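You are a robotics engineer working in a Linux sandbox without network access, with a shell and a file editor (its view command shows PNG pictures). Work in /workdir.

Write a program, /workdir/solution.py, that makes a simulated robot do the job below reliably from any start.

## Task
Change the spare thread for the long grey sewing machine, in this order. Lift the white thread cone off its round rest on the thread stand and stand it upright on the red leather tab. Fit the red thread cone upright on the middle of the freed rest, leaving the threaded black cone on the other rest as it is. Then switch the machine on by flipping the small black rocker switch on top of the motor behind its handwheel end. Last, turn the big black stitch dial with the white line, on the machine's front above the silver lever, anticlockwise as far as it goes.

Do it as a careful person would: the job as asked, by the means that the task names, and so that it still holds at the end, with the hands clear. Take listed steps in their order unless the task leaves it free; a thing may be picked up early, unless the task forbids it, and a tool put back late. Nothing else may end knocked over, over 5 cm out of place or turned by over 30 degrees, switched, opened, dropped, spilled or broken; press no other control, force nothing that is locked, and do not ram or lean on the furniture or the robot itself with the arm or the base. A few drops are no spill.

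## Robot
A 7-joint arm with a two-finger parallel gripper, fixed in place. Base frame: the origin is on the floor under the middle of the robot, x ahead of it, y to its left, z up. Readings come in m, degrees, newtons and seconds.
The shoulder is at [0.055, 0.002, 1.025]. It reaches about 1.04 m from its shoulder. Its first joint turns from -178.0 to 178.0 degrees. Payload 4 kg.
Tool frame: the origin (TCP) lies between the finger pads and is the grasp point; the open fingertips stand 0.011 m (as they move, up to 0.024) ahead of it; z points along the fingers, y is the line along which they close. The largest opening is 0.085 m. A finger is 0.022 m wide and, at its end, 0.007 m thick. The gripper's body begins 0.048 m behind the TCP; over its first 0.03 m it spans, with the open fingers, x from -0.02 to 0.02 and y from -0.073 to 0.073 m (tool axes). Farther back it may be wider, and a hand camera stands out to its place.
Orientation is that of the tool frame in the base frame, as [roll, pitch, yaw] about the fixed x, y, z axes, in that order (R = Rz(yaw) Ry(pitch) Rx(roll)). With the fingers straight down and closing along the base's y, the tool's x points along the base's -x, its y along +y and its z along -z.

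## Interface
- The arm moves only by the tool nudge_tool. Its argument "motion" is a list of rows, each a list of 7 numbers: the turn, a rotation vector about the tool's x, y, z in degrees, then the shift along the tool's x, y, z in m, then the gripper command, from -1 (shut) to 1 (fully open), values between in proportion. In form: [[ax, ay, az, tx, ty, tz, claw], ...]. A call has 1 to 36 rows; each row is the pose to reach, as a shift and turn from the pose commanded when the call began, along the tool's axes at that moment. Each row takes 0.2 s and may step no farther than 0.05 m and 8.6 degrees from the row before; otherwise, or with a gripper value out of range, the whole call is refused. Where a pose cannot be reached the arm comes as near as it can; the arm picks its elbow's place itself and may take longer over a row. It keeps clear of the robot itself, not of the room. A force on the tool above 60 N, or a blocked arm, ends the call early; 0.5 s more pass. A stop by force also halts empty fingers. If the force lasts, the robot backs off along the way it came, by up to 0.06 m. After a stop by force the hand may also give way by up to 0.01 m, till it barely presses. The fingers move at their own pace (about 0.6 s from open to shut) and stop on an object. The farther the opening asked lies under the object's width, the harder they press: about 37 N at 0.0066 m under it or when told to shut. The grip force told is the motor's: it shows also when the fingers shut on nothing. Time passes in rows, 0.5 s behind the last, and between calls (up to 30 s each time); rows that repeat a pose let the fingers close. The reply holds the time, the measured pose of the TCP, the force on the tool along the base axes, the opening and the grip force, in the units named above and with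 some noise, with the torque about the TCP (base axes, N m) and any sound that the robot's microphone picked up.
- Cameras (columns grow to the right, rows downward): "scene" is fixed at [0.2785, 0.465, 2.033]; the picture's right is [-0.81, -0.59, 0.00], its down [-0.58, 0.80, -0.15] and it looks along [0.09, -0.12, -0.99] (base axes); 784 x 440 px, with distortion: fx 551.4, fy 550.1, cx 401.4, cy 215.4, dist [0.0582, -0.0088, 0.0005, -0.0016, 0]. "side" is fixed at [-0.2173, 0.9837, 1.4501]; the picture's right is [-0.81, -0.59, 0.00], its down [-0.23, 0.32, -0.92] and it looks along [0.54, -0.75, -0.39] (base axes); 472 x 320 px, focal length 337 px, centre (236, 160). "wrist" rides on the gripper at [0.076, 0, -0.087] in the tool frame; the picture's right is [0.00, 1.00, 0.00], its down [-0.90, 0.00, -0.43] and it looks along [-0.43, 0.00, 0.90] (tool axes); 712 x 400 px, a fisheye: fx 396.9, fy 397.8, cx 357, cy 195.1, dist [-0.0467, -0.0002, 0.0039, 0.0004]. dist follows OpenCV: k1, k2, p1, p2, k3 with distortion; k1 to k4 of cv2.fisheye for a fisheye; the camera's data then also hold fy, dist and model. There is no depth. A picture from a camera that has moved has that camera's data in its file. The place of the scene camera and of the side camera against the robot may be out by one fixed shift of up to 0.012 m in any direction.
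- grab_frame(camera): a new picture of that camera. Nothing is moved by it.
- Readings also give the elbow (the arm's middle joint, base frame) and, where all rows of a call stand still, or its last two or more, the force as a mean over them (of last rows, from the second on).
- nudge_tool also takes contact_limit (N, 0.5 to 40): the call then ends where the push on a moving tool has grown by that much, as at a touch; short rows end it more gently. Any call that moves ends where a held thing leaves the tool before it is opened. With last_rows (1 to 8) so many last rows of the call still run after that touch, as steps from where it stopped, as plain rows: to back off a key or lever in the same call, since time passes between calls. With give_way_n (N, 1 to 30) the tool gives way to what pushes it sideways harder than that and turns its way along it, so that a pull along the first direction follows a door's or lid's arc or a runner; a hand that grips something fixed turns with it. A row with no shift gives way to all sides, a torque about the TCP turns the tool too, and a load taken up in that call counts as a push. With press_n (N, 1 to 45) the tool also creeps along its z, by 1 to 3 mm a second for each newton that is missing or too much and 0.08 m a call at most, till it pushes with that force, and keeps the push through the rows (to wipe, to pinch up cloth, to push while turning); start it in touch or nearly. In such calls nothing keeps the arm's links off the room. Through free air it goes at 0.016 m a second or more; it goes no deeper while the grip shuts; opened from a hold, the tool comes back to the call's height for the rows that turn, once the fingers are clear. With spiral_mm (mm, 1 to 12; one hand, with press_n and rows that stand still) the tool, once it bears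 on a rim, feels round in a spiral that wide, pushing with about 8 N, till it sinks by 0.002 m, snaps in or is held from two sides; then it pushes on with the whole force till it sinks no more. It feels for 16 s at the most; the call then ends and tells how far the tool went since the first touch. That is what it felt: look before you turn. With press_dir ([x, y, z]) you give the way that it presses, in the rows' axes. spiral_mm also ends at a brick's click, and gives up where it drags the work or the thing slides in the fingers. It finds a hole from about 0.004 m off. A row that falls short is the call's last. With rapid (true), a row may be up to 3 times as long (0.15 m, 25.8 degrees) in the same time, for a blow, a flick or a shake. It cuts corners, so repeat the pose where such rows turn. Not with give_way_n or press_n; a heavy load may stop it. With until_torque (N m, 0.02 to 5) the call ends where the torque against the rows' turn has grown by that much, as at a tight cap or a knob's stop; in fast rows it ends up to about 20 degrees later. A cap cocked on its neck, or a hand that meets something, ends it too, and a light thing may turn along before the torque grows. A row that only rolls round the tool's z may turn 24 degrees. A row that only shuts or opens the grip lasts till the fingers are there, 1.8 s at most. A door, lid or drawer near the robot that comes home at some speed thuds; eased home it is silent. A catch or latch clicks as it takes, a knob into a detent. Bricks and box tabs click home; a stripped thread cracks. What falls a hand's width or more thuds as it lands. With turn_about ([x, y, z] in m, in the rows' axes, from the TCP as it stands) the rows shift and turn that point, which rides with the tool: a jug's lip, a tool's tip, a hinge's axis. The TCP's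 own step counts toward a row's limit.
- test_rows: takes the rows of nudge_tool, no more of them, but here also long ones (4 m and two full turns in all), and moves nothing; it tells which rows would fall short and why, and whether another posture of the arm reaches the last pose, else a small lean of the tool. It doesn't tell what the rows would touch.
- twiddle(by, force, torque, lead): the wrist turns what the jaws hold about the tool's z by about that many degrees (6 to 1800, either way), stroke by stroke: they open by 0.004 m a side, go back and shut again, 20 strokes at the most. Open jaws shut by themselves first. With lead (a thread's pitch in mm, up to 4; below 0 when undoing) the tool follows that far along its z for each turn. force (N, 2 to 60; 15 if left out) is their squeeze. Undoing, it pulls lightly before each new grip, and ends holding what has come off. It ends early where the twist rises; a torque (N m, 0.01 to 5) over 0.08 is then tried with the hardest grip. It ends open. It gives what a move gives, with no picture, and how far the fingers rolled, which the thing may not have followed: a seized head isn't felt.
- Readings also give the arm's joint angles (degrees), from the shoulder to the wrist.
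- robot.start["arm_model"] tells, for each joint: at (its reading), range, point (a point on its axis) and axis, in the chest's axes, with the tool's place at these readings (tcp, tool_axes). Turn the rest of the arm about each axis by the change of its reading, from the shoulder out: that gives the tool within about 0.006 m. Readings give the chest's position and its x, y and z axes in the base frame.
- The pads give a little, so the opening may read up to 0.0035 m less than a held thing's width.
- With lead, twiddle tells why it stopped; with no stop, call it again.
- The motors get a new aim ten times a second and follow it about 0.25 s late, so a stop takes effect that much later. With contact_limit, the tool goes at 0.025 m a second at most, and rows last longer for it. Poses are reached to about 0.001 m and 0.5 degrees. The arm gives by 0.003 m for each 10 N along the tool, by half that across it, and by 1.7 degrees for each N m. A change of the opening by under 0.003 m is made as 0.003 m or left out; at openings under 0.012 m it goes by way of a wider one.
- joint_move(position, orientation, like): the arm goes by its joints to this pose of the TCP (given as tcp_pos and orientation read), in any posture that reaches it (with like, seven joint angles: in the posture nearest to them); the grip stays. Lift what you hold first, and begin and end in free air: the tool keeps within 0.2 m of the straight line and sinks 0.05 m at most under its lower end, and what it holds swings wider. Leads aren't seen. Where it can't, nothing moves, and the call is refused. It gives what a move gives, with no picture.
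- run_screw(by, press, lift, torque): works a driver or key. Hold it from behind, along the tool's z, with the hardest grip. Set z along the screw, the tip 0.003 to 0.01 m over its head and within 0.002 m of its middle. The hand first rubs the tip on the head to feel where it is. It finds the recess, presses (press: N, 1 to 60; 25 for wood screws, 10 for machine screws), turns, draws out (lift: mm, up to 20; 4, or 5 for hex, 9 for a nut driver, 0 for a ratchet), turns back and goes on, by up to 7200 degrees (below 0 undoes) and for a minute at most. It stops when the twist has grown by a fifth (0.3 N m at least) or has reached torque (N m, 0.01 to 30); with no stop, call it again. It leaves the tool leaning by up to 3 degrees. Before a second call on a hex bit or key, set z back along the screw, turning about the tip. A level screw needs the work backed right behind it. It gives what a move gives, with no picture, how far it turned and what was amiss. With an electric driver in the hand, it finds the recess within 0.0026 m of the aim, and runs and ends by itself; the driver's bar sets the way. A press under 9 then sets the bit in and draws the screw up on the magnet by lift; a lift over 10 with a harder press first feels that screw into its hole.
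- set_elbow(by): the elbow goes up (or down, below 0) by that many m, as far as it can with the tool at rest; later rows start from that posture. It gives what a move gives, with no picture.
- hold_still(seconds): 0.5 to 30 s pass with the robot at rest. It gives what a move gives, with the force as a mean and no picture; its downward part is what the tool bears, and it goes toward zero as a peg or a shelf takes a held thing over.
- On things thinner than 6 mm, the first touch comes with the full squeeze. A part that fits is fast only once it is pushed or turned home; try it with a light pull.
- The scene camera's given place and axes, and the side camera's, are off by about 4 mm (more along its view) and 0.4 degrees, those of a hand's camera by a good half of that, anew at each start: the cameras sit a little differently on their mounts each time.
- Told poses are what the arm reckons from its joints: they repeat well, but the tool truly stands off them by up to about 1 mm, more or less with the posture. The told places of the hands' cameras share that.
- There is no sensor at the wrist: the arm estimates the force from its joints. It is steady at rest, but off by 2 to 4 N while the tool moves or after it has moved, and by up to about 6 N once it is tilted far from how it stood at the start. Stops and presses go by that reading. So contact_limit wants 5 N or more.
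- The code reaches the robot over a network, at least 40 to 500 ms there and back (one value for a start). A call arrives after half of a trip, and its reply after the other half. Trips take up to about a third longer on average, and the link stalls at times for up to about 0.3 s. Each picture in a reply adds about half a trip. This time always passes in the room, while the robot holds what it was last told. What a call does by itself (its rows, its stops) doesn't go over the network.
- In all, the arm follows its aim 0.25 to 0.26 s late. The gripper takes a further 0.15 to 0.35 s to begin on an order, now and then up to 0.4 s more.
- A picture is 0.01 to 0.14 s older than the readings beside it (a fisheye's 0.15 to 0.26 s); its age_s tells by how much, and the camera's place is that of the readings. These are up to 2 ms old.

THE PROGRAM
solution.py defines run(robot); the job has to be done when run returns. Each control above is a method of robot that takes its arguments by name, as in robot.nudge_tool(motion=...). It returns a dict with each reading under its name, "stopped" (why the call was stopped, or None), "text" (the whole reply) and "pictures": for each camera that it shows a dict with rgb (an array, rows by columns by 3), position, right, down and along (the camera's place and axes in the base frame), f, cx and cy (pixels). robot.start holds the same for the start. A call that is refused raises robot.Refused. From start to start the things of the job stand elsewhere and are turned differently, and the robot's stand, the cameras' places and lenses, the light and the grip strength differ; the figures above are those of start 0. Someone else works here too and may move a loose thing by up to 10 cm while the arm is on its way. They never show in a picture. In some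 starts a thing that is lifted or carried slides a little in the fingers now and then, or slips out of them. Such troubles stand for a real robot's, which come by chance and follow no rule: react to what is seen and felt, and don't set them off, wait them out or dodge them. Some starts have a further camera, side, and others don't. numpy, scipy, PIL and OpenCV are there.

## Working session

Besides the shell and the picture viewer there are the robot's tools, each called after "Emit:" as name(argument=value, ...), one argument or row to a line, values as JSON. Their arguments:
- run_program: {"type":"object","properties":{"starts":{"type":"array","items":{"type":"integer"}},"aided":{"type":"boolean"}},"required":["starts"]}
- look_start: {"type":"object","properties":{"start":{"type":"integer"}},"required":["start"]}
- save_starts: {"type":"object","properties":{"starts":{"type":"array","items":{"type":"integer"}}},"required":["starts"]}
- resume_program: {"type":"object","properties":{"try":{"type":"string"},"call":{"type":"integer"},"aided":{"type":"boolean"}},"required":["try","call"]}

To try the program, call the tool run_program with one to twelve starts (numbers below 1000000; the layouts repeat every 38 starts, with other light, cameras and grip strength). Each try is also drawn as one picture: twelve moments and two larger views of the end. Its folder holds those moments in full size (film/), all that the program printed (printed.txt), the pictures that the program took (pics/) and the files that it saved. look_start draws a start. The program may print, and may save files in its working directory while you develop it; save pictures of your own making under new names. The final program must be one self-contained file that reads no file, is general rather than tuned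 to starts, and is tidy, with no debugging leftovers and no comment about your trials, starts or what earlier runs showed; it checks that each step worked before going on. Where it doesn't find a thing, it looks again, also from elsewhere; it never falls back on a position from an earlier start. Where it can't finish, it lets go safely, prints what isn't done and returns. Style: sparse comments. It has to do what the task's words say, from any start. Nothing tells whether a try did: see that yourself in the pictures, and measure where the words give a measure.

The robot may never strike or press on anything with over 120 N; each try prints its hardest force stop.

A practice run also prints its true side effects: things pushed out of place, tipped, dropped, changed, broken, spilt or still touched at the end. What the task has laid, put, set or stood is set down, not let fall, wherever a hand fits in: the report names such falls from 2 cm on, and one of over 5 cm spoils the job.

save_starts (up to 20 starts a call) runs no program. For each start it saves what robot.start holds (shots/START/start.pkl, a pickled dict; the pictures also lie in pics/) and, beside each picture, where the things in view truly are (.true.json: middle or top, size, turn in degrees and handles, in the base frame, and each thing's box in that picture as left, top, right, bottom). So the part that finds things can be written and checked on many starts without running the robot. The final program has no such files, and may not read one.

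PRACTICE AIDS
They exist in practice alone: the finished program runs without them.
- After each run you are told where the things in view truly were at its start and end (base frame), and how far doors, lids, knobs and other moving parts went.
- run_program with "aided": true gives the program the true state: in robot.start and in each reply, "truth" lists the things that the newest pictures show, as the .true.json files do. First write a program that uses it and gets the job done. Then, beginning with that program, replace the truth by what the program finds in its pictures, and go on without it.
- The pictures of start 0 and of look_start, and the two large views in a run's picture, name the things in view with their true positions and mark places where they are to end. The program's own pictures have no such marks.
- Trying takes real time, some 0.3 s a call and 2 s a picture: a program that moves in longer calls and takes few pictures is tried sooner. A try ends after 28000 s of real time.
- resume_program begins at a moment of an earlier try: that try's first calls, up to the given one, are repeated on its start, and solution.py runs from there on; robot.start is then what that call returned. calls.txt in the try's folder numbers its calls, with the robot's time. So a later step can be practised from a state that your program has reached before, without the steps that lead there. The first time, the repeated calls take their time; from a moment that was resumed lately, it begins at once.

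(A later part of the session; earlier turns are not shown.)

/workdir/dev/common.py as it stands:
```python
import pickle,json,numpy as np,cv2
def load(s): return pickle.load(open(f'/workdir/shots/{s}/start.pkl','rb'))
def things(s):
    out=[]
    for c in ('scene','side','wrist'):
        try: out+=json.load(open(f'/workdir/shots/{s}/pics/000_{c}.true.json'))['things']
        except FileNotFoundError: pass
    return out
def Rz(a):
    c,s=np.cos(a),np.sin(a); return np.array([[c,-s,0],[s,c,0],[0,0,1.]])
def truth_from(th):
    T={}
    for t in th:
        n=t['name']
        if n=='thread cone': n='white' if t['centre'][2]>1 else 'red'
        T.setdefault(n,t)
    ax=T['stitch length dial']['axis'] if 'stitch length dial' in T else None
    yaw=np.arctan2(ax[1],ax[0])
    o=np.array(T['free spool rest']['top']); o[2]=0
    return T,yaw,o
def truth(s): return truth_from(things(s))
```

View /workdir/v/a.png

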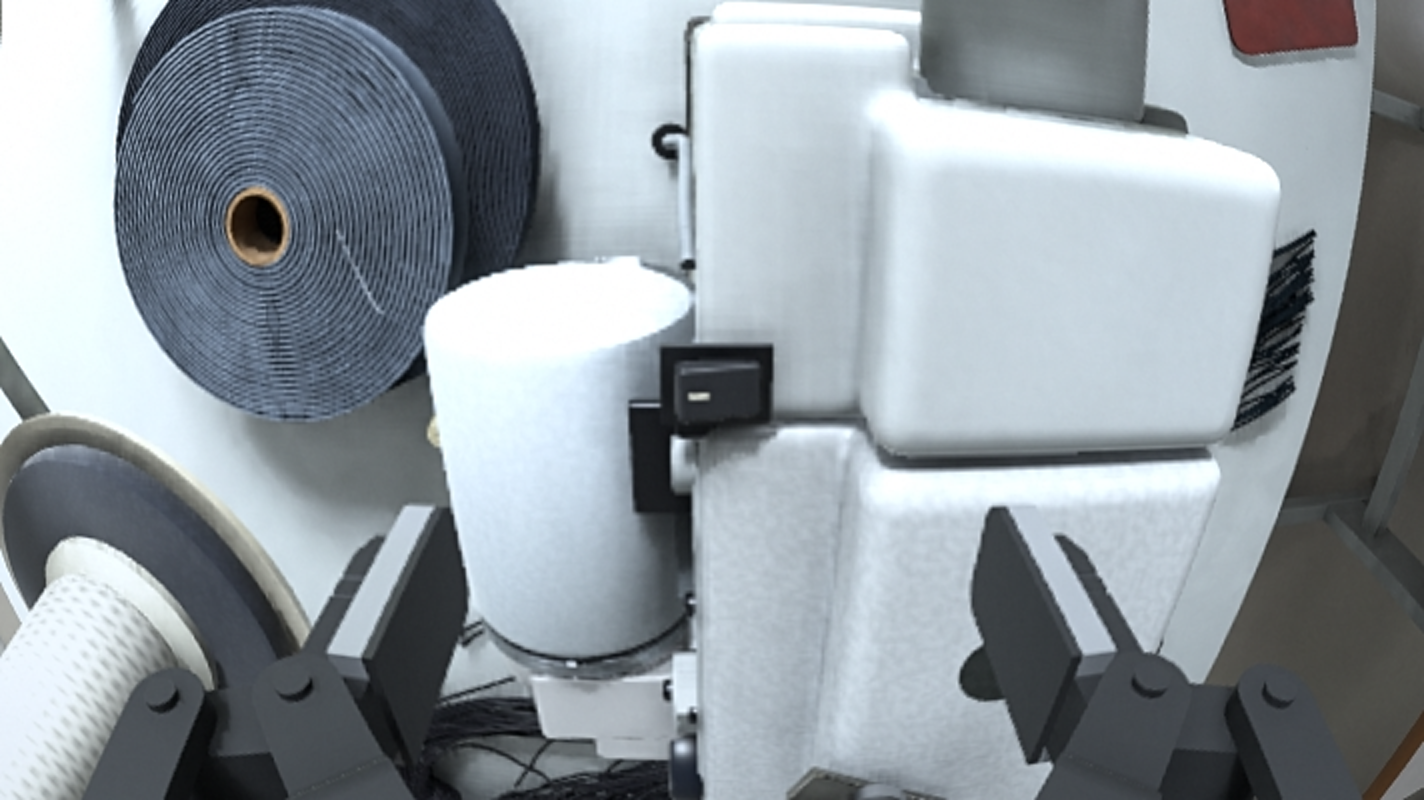

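```bash
cd /workdir; cat > dev/geo.py <<'E'
import numpy as np, cv2
from scipy.spatial.transform import Rotation as Rot
class Cam:
    def __init__(s,pic):
        s.rgb=pic['rgb']; s.p=np.array(pic['position'],float)
        R=np.column_stack([pic['right'],pic['down'],pic['along']]); u,_,v=np.linalg.svd(R); s.R=u@v
        s.f=np.array([pic['f'],pic.get('fy',pic['f'])]); s.c=np.array([pic['cx'],pic['cy']])
        s.model=pic.get('model'); s.d=np.array(pic.get('dist',np.zeros(5)),float)
    def proj(s,P):
        X=(np.asarray(P,float)-s.p)@s.R
        if s.model=='fisheye':
            r=np.hypot(X[...,0],X[...,1])+1e-12; t=np.arctan2(r,X[...,2]); t2=t*t; k=s.d
            uv=X[...,:2]*(t*(1+t2*(k[0]+t2*(k[1]+t2*(k[2]+t2*k[3]))))/r)[...,None]
        else:
            z=np.maximum(X[...,2],1e-3); x,y=X[...,0]/z,X[...,1]/z; r2=np.minimum(x*x+y*y,2.0); k=s.d
            g=1+r2*(k[0]+r2*(k[1]+r2*k[4]))
            uv=np.stack([x*g+2*k[2]*x*y+k[3]*(r2+2*x*x),y*g+k[2]*(r2+2*y*y)+2*k[3]*x*y],-1)
        return uv*s.f+s.c
    def ray(s,uv):
        m=(np.asarray(uv,float)-s.c)/s.f
        if s.model=='fisheye':
            rd=np.hypot(m[...,0],m[...,1])+1e-12; t=rd.copy(); k=s.d
            for _ in range(8):
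                t2=t*t; t=rd/(1+t2*(k[0]+t2*(k[1]+t2*(k[2]+t2*k[3]))))
            X=np.concatenate([m*(np.sin(t)/rd)[...,None],np.cos(t)[...,None]],-1)
        else:
            x,y=m[...,0],m[...,1]; k=s.d
            for _ in range(8):
                r2=x*x+y*y; g=1+r2*(k[0]+r2*(k[1]+r2*k[4]))
                x,y=(m[...,0]-2*k[2]*x*y-k[3]*(r2+2*x*x))/g,(m[...,1]-k[2]*(r2+2*y*y)-2*k[3]*x*y)/g
            X=np.stack([x,y,np.ones_like(x)],-1); X/=np.linalg.norm(X,axis=-1,keepdims=True)
        return X@s.R.T
    def onz(s,uv,z):
        d=s.ray(uv); return s.p+d*((z-s.p[2])/d[...,2])[...,None]
    def into(s,M,o):
        s.p=M.T@(s.p-o); s.R=M.T@s.R; return s
def tri(obs):
    A=np.zeros((3,3)); b=np.zeros(3)
    for c,uv in obs:
        d=c.ray(np.array(uv,float)); P=np.eye(3)-np.outer(d,d); A+=P; b+=P@c.p
    X=np.linalg.solve(A,b)
    return X,[np.round(c.proj(X)-uv,1).tolist() for c,uv in obs]
E
cat > dev/t1.py <<'E'
import sys; sys.path.insert(0,'dev')
from common import *; from geo import *
np.set_printoptions(precision=4,suppress=True,linewidth=150)
def fk(am,chest,q):
    R=np.eye(3); t=np.zeros(3)
    for i in range(7):
        r=Rot.from_rotvec(np.array(am['axis'][i])/np.linalg.norm(am['axis'][i])*np.radians(q[i]-am['at'][i])).as_matrix(); p=np.array(am['point'][i])
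        t=t+R@(p-r@p); R=R@r
    pts=None
    return R@am['tcp']+t+chest,R@np.array(am['tool_axes']).T
d=load(0); am=d['arm_model']
for n in ['a0','a1','a2','a3','a4','a5','a6','a8','a9']:
    a=pickle.load(open(f'runs/003_start0/{n}.pkl','rb'))
    p,R=fk(am,np.array(d['chest position']),a['q'])
    print(n,p-a['p'],Rot.from_matrix(R.T@a['R']).as_rotvec(degrees=True))
# zero pose geometry
for s in (0,1,5,12,24):
    d=load(s); am=d['arm_model']
    R=np.eye(3); t=np.zeros(3); P=[];A=[]
    for i in range(7):
        p=np.array(am['point'][i]); P.append(R@p+t); A.append(R@am['axis'][i])
        r=Rot.from_rotvec(np.array(am['axis'][i])/np.linalg.norm(am['axis'][i])*np.radians(0-am['at'][i])).as_matrix()
        t=t+R@(p-r@p); R=R@r
    if s in(0,24): print(np.hstack([P,A]))
    print(s,R@am['tcp']+t,(R@np.array(am['tool_axes']).T).round(3).tolist(), am['at'])
E
python3 dev/t1.py; python3 - <<'E'
import sys; sys.path.insert(0,'/workdir/dev')
from common import *
for s in range(40):
    d=load(s); w=d['pictures']['wrist']; print(s,d['joint angles'],d['orientation'],w['f'],w['cx'],w['cy'])
E
```

```text
a0 [ 0.0003  0.0003 -0.    ] [-0.0338 -0.0338 -0.0784]
a1 [-0.0002  0.0004 -0.0002] [-0.0022 -0.1118 -0.0135]
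a2 [ 0.0005 -0.0005 -0.    ] [-0.0895  0.0892 -0.1242]
a3 [-0.0001 -0.      0.0003] [ 0.0646 -0.0285 -0.0415]
a4 [ 0.0004  0.0003 -0.0005] [ 0.0287  0.023  -0.0491]
a5 [0.0001 0.0005 0.0008] [-0.0398  0.0829 -0.0055]
a6 [-0.0002  0.0002 -0.0002] [ 0.0611 -0.0282  0.0459]
a8 [ 0.0004  0.0003 -0.0005] [ 0.0124 -0.0567 -0.0229]
a9 [ 0.0002 -0.0002 -0.0005] [-0.0705 -0.0634  0.0639]
[[ 0.06    0.     -0.1284  0.      0.      1.    ]
 [ 0.0599 -0.0054  0.     -0.0001  1.      0.    ]
 [ 0.06   -0.0118  0.2103  0.0001 -0.     -1.    ]
 [ 0.0601 -0.0054  0.4208  0.0001  1.0001 -0.    ]
 [ 0.0601  0.0011  0.6291  0.0001  0.     -1.    ]
 [ 0.0601  0.0012  0.735   0.      1.      0.    ]
 [ 0.06    0.0014  0.9024  0.0001  0.0001 -1.    ]]
0 [0.06   0.0014 1.0445] [[-1.0, -0.0, -0.0], [0.0, -1.0, -0.0], [-0.0, -0.0, 1.0]] [-113.6, -26.73, -72.25, 89.84, -25.69, 97.93, -140.42]
1 [0.0601 0.0013 1.0447] [[-1.0, 0.0, 0.0], [-0.0, -1.0, 0.0], [0.0, 0.0, 1.0]] [53.58, 8.05, -1.16, 54.27, 0.17, 117.46, 125.61]
5 [0.0599 0.0013 1.0446] [[-1.0, 0.0, -0.0], [-0.0, -1.0, 0.0], [-0.0, 0.0, 1.0]] [-43.18, 6.76, -0.88, 55.55, 0.33, 117.41, -137.59]
12 [0.06   0.0014 1.0445] [[-1.0, 0.0, 0.0], [-0.0, -1.0, 0.0], [0.0, 0.0, 1.0]] [-101.47, -23.97, -74.32, 89.99, -23.27, 96.22, -154.12]
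[[ 0.06    0.     -0.1284  0.      0.      1.    ]
 [ 0.06   -0.0054  0.      0.0001  1.      0.    ]
 [ 0.06   -0.0118  0.2104 -0.      0.     -1.    ]
 [ 0.0601 -0.0054  0.4208  0.0002  1.     -0.    ]
 [ 0.0601  0.001   0.6292 -0.0001 -0.     -1.    ]
 [ 0.0601  0.0012  0.7351  0.0003  1.     -0.    ]
 [ 0.0601  0.0014  0.9026 -0.0001 -0.     -1.    ]]
24 [0.0601 0.0014 1.0446] [[-1.0, -0.0, 0.0], [0.0, -1.0, 0.0], [0.0, 0.0, 1.0]] [34.11, 4.87, 41.25, 58.7, -3.66, 117.44, -174.67]
0 [-113.6, -26.7, -72.2, 89.8, -25.7, 97.9, -140.4] [180.0, 0.1, -179.9] 396.9 357.0 195.1
1 [53.6, 8.1, -1.2, 54.3, 0.2, 117.5, 125.6] [179.8, 0.1, -179.7] 396.9 357.0 195.1
2 [71.1, 34.1, 118.8, 92.9, -30.3, 103.1, -135.1] [-179.9, 0.1, -180.0] 396.9 357.0 195.1
3 [-6.5, -0.1, 1.3, 91.3, 0.0, 88.8, -172.2] [-180.0, 0.0, -180.0] 396.9 357.0 195.1
4 [-13.4, 0.1, -3.7, 91.1, 0.0, 88.8, -170.4] [-180.0, 0.0, -180.0] 396.9 357.0 195.1
5 [-43.2, 6.8, -0.9, 55.5, 0.3, 117.4, -137.6] [-179.7, 0.1, 179.9] 396.9 357.0 195.1
6 [-4.2, 6.9, -30.2, 56.3, 3.9, 117.5, 156.0] [179.9, 0.1, -180.0] 396.9 357.0 195.1
7 [29.1, 6.2, -3.4, 56.2, 0.4, 117.5, 147.7] [179.9, 0.1, -179.9] 396.9 357.0 195.1
8 [111.3, -28.9, 69.0, 93.0, 27.4, 97.5, 139.0] [-179.6, 0.1, -179.8] 396.9 357.0 195.1
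9 [31.0, 6.3, -2.7, 56.2, 0.4, 117.5, 146.4] [180.0, 0.1, 180.0] 396.9 357.0 195.1
10 [-6.8, 0.0, 1.5, 91.2, 0.1, 88.7, -171.4] [-179.9, 0.0, -179.7] 396.9 357.0 195.1
11 [51.7, 7.9, -1.1, 54.4, 0.1, 117.4, 127.3] [179.7, 0.1, -179.9] 396.9 357.0 195.1
12 [-101.5, -24.0, -74.3, 90.0, -23.3, 96.2, -154.1] [179.9, 0.1, -180.0] 396.9 357.0 195.1
13 [103.3, -17.4, 74.9, 93.0, 16.9, 91.5, 151.4] [-180.0, 0.1, 180.0] 396.9 357.0 195.1
14 [-7.0, 0.0, -2.5, 91.2, -0.1, 88.8, -175.2] [179.9, 0.0, -179.8] 396.9 357.0 195.1
15 [-5.1, 6.8, -28.4, 56.4, 3.6, 117.5, 158.5] [179.9, 0.1, 180.0] 396.9 357.0 195.1
16 [-11.1, 0.1, -3.7, 91.2, 0.0, 88.8, -172.5] [-180.0, 0.0, 180.0] 396.9 357.0 195.1
17 [110.6, -33.3, 66.5, 92.7, 30.6, 100.3, 138.0] [179.9, -0.1, 179.9] 396.9 357.0 195.1
18 [47.1, 7.4, -1.1, 54.9, 0.2, 117.5, 131.8] [179.8, 0.2, 180.0] 396.9 357.0 195.1
19 [-25.2, 6.9, -34.3, 56.6, 4.3, 117.5, 173.2] [-180.0, 0.1, -179.9] 396.9 357.0 195.1
20 [49.8, 7.6, -1.1, 54.7, 0.2, 117.5, 129.1] [179.8, 0.1, -180.0] 396.9 357.0 195.1
21 [-0.2, 7.0, -29.0, 56.2, 3.7, 117.4, 153.2] [179.8, 0.1, -179.9] 396.9 357.0 195.1
22 [22.5, 4.9, 38.1, 58.5, -3.4, 117.4, -166.1] [180.0, 0.1, -180.0] 396.9 357.0 195.1
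23 [2.4, 7.1, -27.7, 56.1, 3.6, 117.4, 151.7] [179.9, 0.1, 179.9] 396.9 357.0 195.1
24 [34.1, 4.9, 41.3, 58.7, -3.7, 117.4, -174.7] [180.0, 0.1, -180.0] 396.9 357.0 195.1
25 [-8.8, 0.0, 0.6, 91.2, 0.0, 88.8, -170.5] [-180.0, 0.0, -180.0] 396.9 357.0 195.1
26 [42.0, 7.0, -1.2, 55.4, 0.2, 117.5, 136.9] [179.9, 0.1, 180.0] 396.9 357.0 195.1
27 [69.6, 28.0, 114.7, 92.8, -25.6, 98.8, -136.3] [-180.0, 0.0, -180.0] 396.9 357.0 195.1
28 [48.3, 7.5, -1.0, 54.8, 0.2, 117.4, 130.6] [179.8, 0.2, 179.8] 396.9 357.0 195.1
29 [47.2, 7.4, -1.1, 54.9, 0.2, 117.4, 131.7] [179.8, 0.2, 180.0] 396.9 357.0 195.1
30 [66.9, 32.2, 117.4, 92.9, -28.9, 101.6, -131.7] [180.0, 0.1, 180.0] 396.9 357.0 195.1
31 [-38.6, 6.5, -0.4, 55.9, 0.0, 117.5, -141.8] [-179.9, 0.1, -179.9] 396.9 357.0 195.1
32 [70.2, 25.1, 113.0, 92.8, -23.2, 96.8, -138.1] [180.0, 0.1, -180.0] 396.9 357.0 195.1
33 [1.0, 17.7, 23.8, 70.8, -7.1, 92.7, -158.8] [180.0, 0.2, 179.7] 396.9 357.0 195.1
34 [38.8, 6.7, -0.9, 55.7, 0.1, 117.5, 140.4] [179.9, 0.1, -179.9] 396.9 357.0 195.1
35 [-6.6, 0.0, 1.6, 91.3, -0.1, 88.8, -171.8] [179.9, 0.0, -180.0] 396.9 357.0 195.1
36 [36.0, 6.4, -0.7, 55.9, 0.1, 117.4, 143.4] [179.9, 0.2, 180.0] 396.9 357.0 195.1
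37 [-4.8, 6.8, -28.3, 56.4, 3.6, 117.5, 158.3] [180.0, 0.1, 180.0] 396.9 357.0 195.1
38 [33.7, 6.3, -0.8, 56.1, 0.1, 117.5, 145.4] [-180.0, 0.1, 179.9] 396.9 357.0 195.1
39 [-1.8, 7.0, -29.6, 56.2, 3.9, 117.5, 154.2] [179.9, 0.1, 180.0] 396.9 357.0 195.1
```

```bash
cd /workdir; cat > dev/zoom.py <<'E'
import sys; sys.path.insert(0,'/workdir/dev')
from common import *; from geo import *
def zoom(rgb,box=None,k=3,step=20,gamma=1.0):
    h,w=rgb.shape[:2]; x0,y0,x1,y1=box or (0,0,w,h)
    im=rgb[y0:y1,x0:x1,::-1]
    if gamma!=1: im=(255*(im/255.)**gamma).astype(np.uint8)
    im=cv2.resize(im,None,fx=k,fy=k,interpolation=cv2.INTER_CUBIC)
    for x in range(-(-x0//step)*step,x1,step):
        X=int((x-x0+.5)*k); cv2.putText(im,str(x),(X-10,10),0,.35,(0,255,255),1)
        for y in range(-(-y0//step)*step,y1,step):
            cv2.circle(im,(X,int((y-y0+.5)*k)),1,(255,0,255),-1)
    for y in range(-(-y0//step)*step,y1,step): cv2.putText(im,str(y),(0,int((y-y0+.5)*k)+3),0,.35,(0,255,255),1)
    return im
def draw(im,cam,P,box,k,col=(0,0,255),closed=False,dots=False):
    uv=(cam.proj(np.array(P,float))-np.array(box[:2] if box else (0,0))+.5)*k-.5
    if dots:
        for u in uv: cv2.circle(im,tuple(np.round(u*16).astype(int)),24,col,-1,cv2.LINE_AA,4)
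    else: cv2.polylines(im,[np.round(uv*16).astype(np.int32)],closed,col,1,cv2.LINE_AA,4)
def scam(s,c,machine=True):
    cam=Cam(load(s)['pictures'][c])
    if machine:
        T,yaw,o=truth(s); cam.into(Rz(yaw),o)
    return cam
E
python3 - <<'E'
import sys; sys.path.insert(0,'/workdir/dev')
from zoom import *
cv2.imwrite('v/a.png',zoom(scam(2,'side').rgb,None,3,gamma=.7))
cv2.imwrite('v/b.png',zoom(scam(9,'scene').rgb,None,2,gamma=.7))
E
```

```text
(no output)
```

View /workdir/v/a.png

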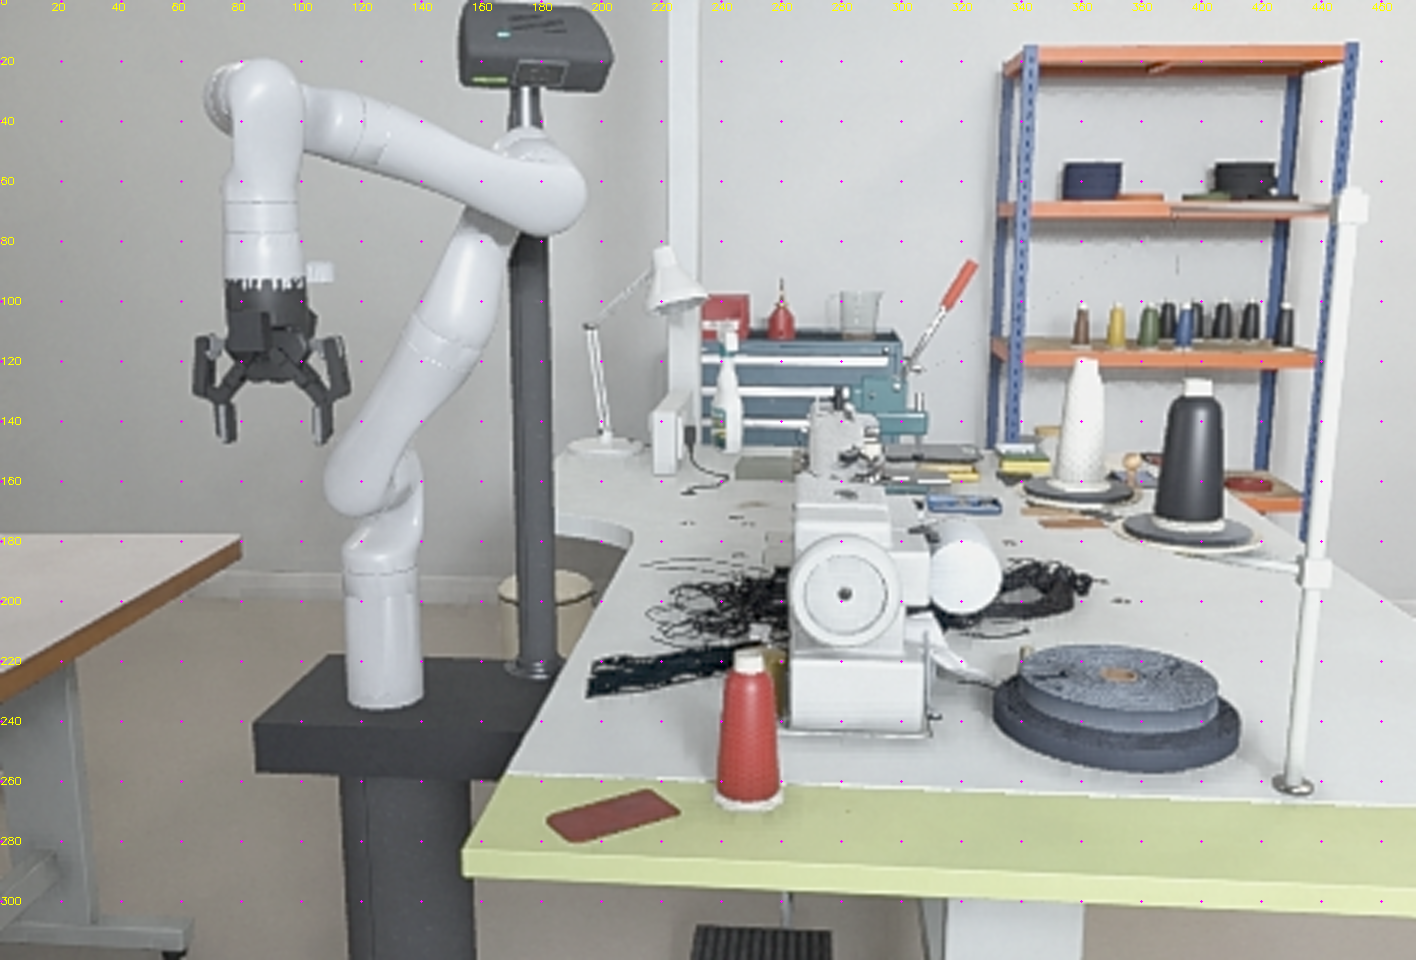

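View /workdir/v/b.png

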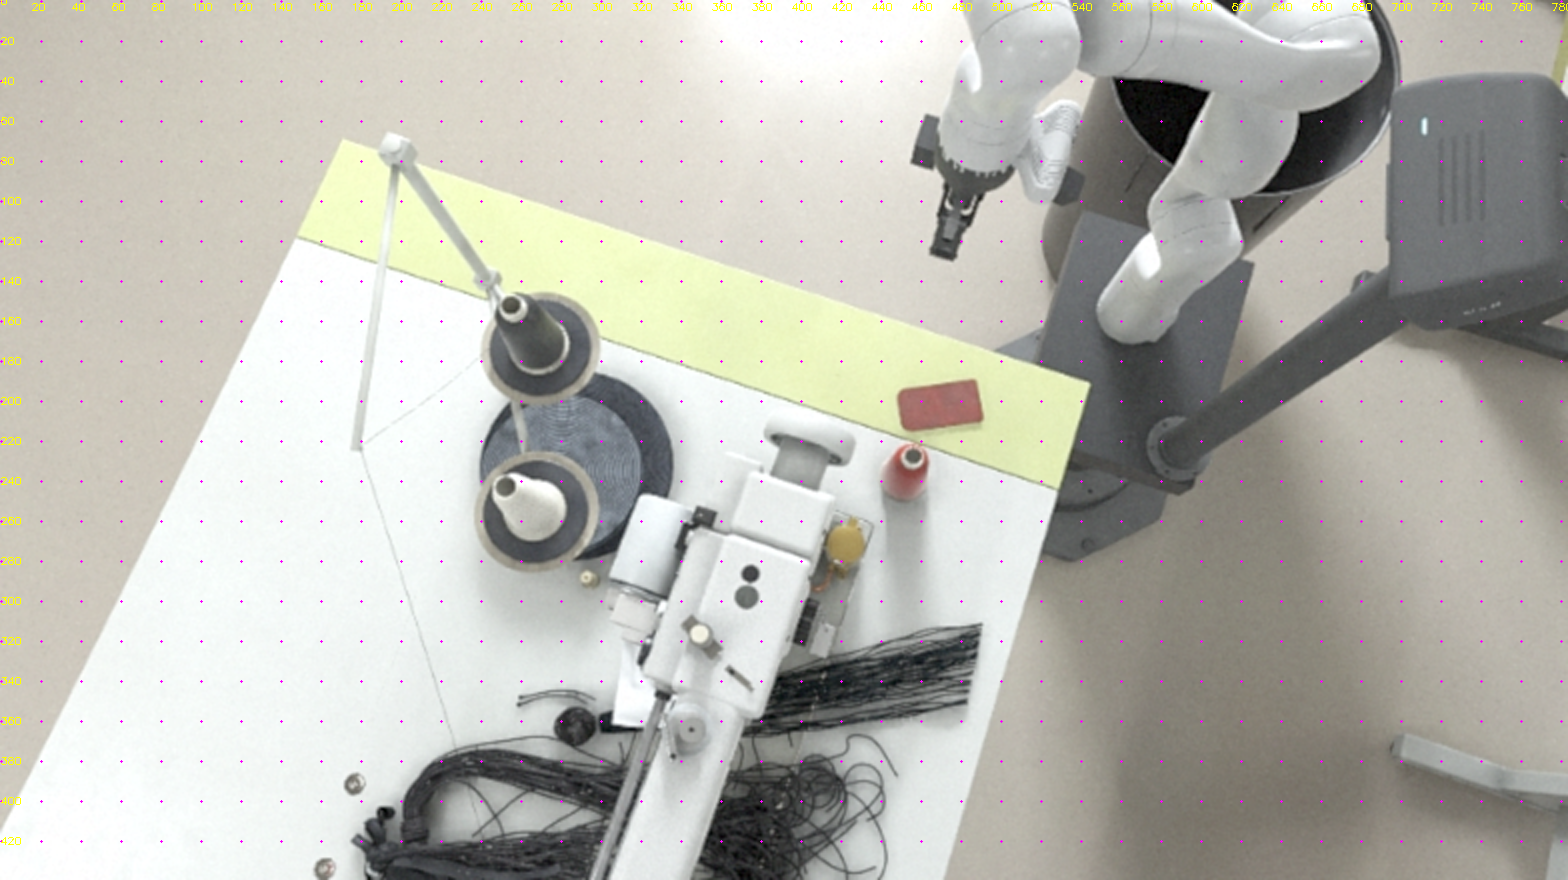

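```bash
cd /workdir; python3 - <<'E'
import sys; sys.path.insert(0,'/workdir/dev')
from zoom import *
np.set_printoptions(precision=3,suppress=True)
s2,c9,c2,c0,c1=scam(2,'side'),scam(9,'scene'),scam(2,'scene'),scam(0,'scene'),scam(1,'scene')
s0=scam(0,'side')
print('pole base',s2.onz(np.array([430,261.]),.82))
print('pole top',tri([(s2,(450,65)),(c9,(197,73)),(c2,(744,324)),(c1,(744,297)),(s0,(126,48))]))
print('arm end',tri([(c9,(177,224)),(c2,(674,124)),(c1,(688,73)),(c0,(131,181)),(s0,(54,64))]))
for uv in [(544,191),(171,69),(528,244),(148,118)]: print('table',c9.onz(np.array(uv,float),.82))
for uv in [(258,388),(764,428),(266,317),(758,353)]: print('table2',c2.onz(np.array(uv,float),.82))
for uv in [(602,241),(566,298),(183,25)]: print('table0',c0.onz(np.array(uv,float),.82))
r2,r9,r24,r2c,r9s=scam(2,'side',0),scam(9,'scene',0),scam(24,'scene',0),scam(2,'scene',0),scam(9,'side',0)
print('mast base',tri([(r2,(177,222)),(r9,(586,223)),(r2c,(267,114)),(r24,(485,188))]))
print('led',tri([(r2,(167,11)),(r9,(711,62)),(r24,(549,13))]))
print('roll core',tri([(s2,(372,224)),(c2,(545,245)),(c0,(286,205)),(c1,(547,207))]))
print('dot1',tri([(c9,(374,286)),(c2,(423,191)),(c0,(370,307)),(c1,(412,135))]))
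print('dot2',tri([(c9,(372,297)),(c2,(422,179)),(c0,(363,319)),(c1,(413,122))]))
ims=[zoom(r24.rgb,(470,0,690,130),4,gamma=.6),zoom(r9s.rgb,(340,0,472,130),4,gamma=.6)]
cv2.imwrite('v/a.png',np.hstack(ims))
E
```

```text
pole base [ 0.148 -0.246  0.82 ]
pole top (array([ 0.158, -0.232,  1.352]), [[1.0, -2.8], [1.2, 0.9], [5.3, -2.1], [-8.0, 4.6], [-1.2, 1.6]])
arm end (array([0.085, 0.032, 1.34 ]), [[1.3, 1.1], [1.0, -2.8], [-3.3, 4.5], [-5.9, -1.1], [1.3, 0.1]])
table [-0.561 -0.409  0.82 ]
table [ 0.507 -0.413  0.82 ]
table [-0.56  -0.259  0.82 ]
table [ 0.506 -0.261  0.82 ]
table2 [-0.568 -0.412  0.82 ]
table2 [ 0.497 -0.416  0.82 ]
table2 [-0.569 -0.263  0.82 ]
table2 [ 0.498 -0.265  0.82 ]
table0 [-0.569 -0.411  0.82 ]
table0 [-0.573 -0.261  0.82 ]
table0 [ 0.491 -0.265  0.82 ]
mast base (array([-0.05 ,  0.167,  0.737]), [[3.8, 0.3], [4.0, -3.1], [-0.7, 4.6], [-0.3, -0.7]])
led (array([0.022, 0.131, 1.536]), [[-6.4, -0.7], [9.6, -5.6], [12.1, 16.2]])
roll core (array([ 0.035, -0.064,  0.859]), [[2.1, -0.4], [0.1, -1.8], [-1.9, 0.5], [-5.0, 2.7]])
dot1 (array([-0.244, -0.006,  1.044]), [[2.4, 0.4], [0.7, -2.3], [-2.6, -1.8], [-1.1, 2.0]])
dot2 (array([-0.247,  0.018,  1.042]), [[2.0, 0.4], [1.0, -2.2], [-2.4, -1.7], [-1.7, 2.0]])
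```

View /workdir/v/a.png

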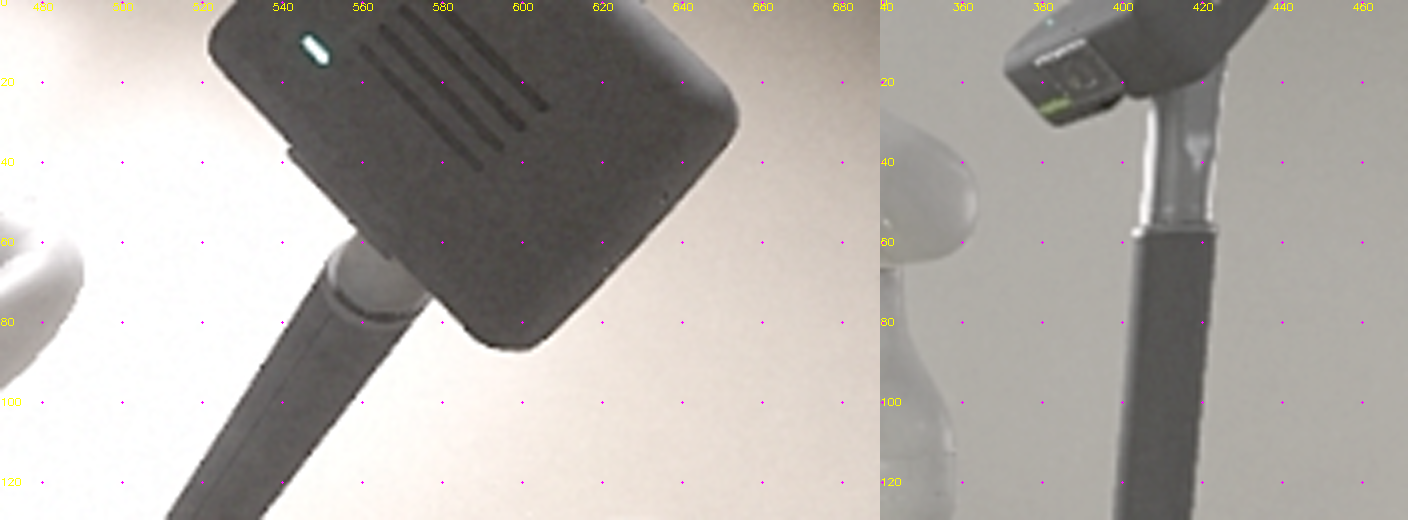

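```bash
cd /workdir; python3 - <<'E'
import sys; sys.path.insert(0,'/workdir/dev')
from zoom import *
ims=[]
for s,c in [(18,'side'),(5,'side'),(9,'side'),(9,'scene'),(2,'side'),(25,'scene'),(0,'side'),(12,'scene')]:
    d=load(s); cam=Cam(d['pictures'][c]); p=np.array(d['tcp_pos']); R=Rot.from_euler('xyz',d['orientation'],degrees=True).as_matrix()
    u=cam.proj(p+R@[0,0,-.09]); dist=np.linalg.norm(cam.p-p); h=int(cam.f[0]*.17/dist)
    H,W=cam.rgb.shape[:2]
    x0=int(np.clip(u[0]-h,0,W-2*h)); y0=int(np.clip(u[1]-h,0,H-2*h)); box=(x0,y0,x0+2*h,y0+2*h); k=380/(2*h)
    im=zoom(cam.rgb,box,k,1000,.6); im=cv2.resize(im,(380,380))
    w=lambda P:np.array(P)@R.T+p
    draw(im,cam,w([[0,0,0],[0,0,-.31]]),box,k,(0,255,0))
    for z in (-.05,-.1,-.15,-.2):
        draw(im,cam,w([[-.1,0,z],[.1,0,z]]),box,k,(0,0,255)); draw(im,cam,w([[0,-.1,z],[0,.1,z]]),box,k,(255,0,0))
    draw(im,cam,w([[.076,0,-.087]]),box,k,(0,255,255),dots=True)
    ims.append(im)
cv2.imwrite('v/a.png',np.vstack([np.hstack(ims[:4]),np.hstack(ims[4:])]))
E
```

```text
(no output)
```

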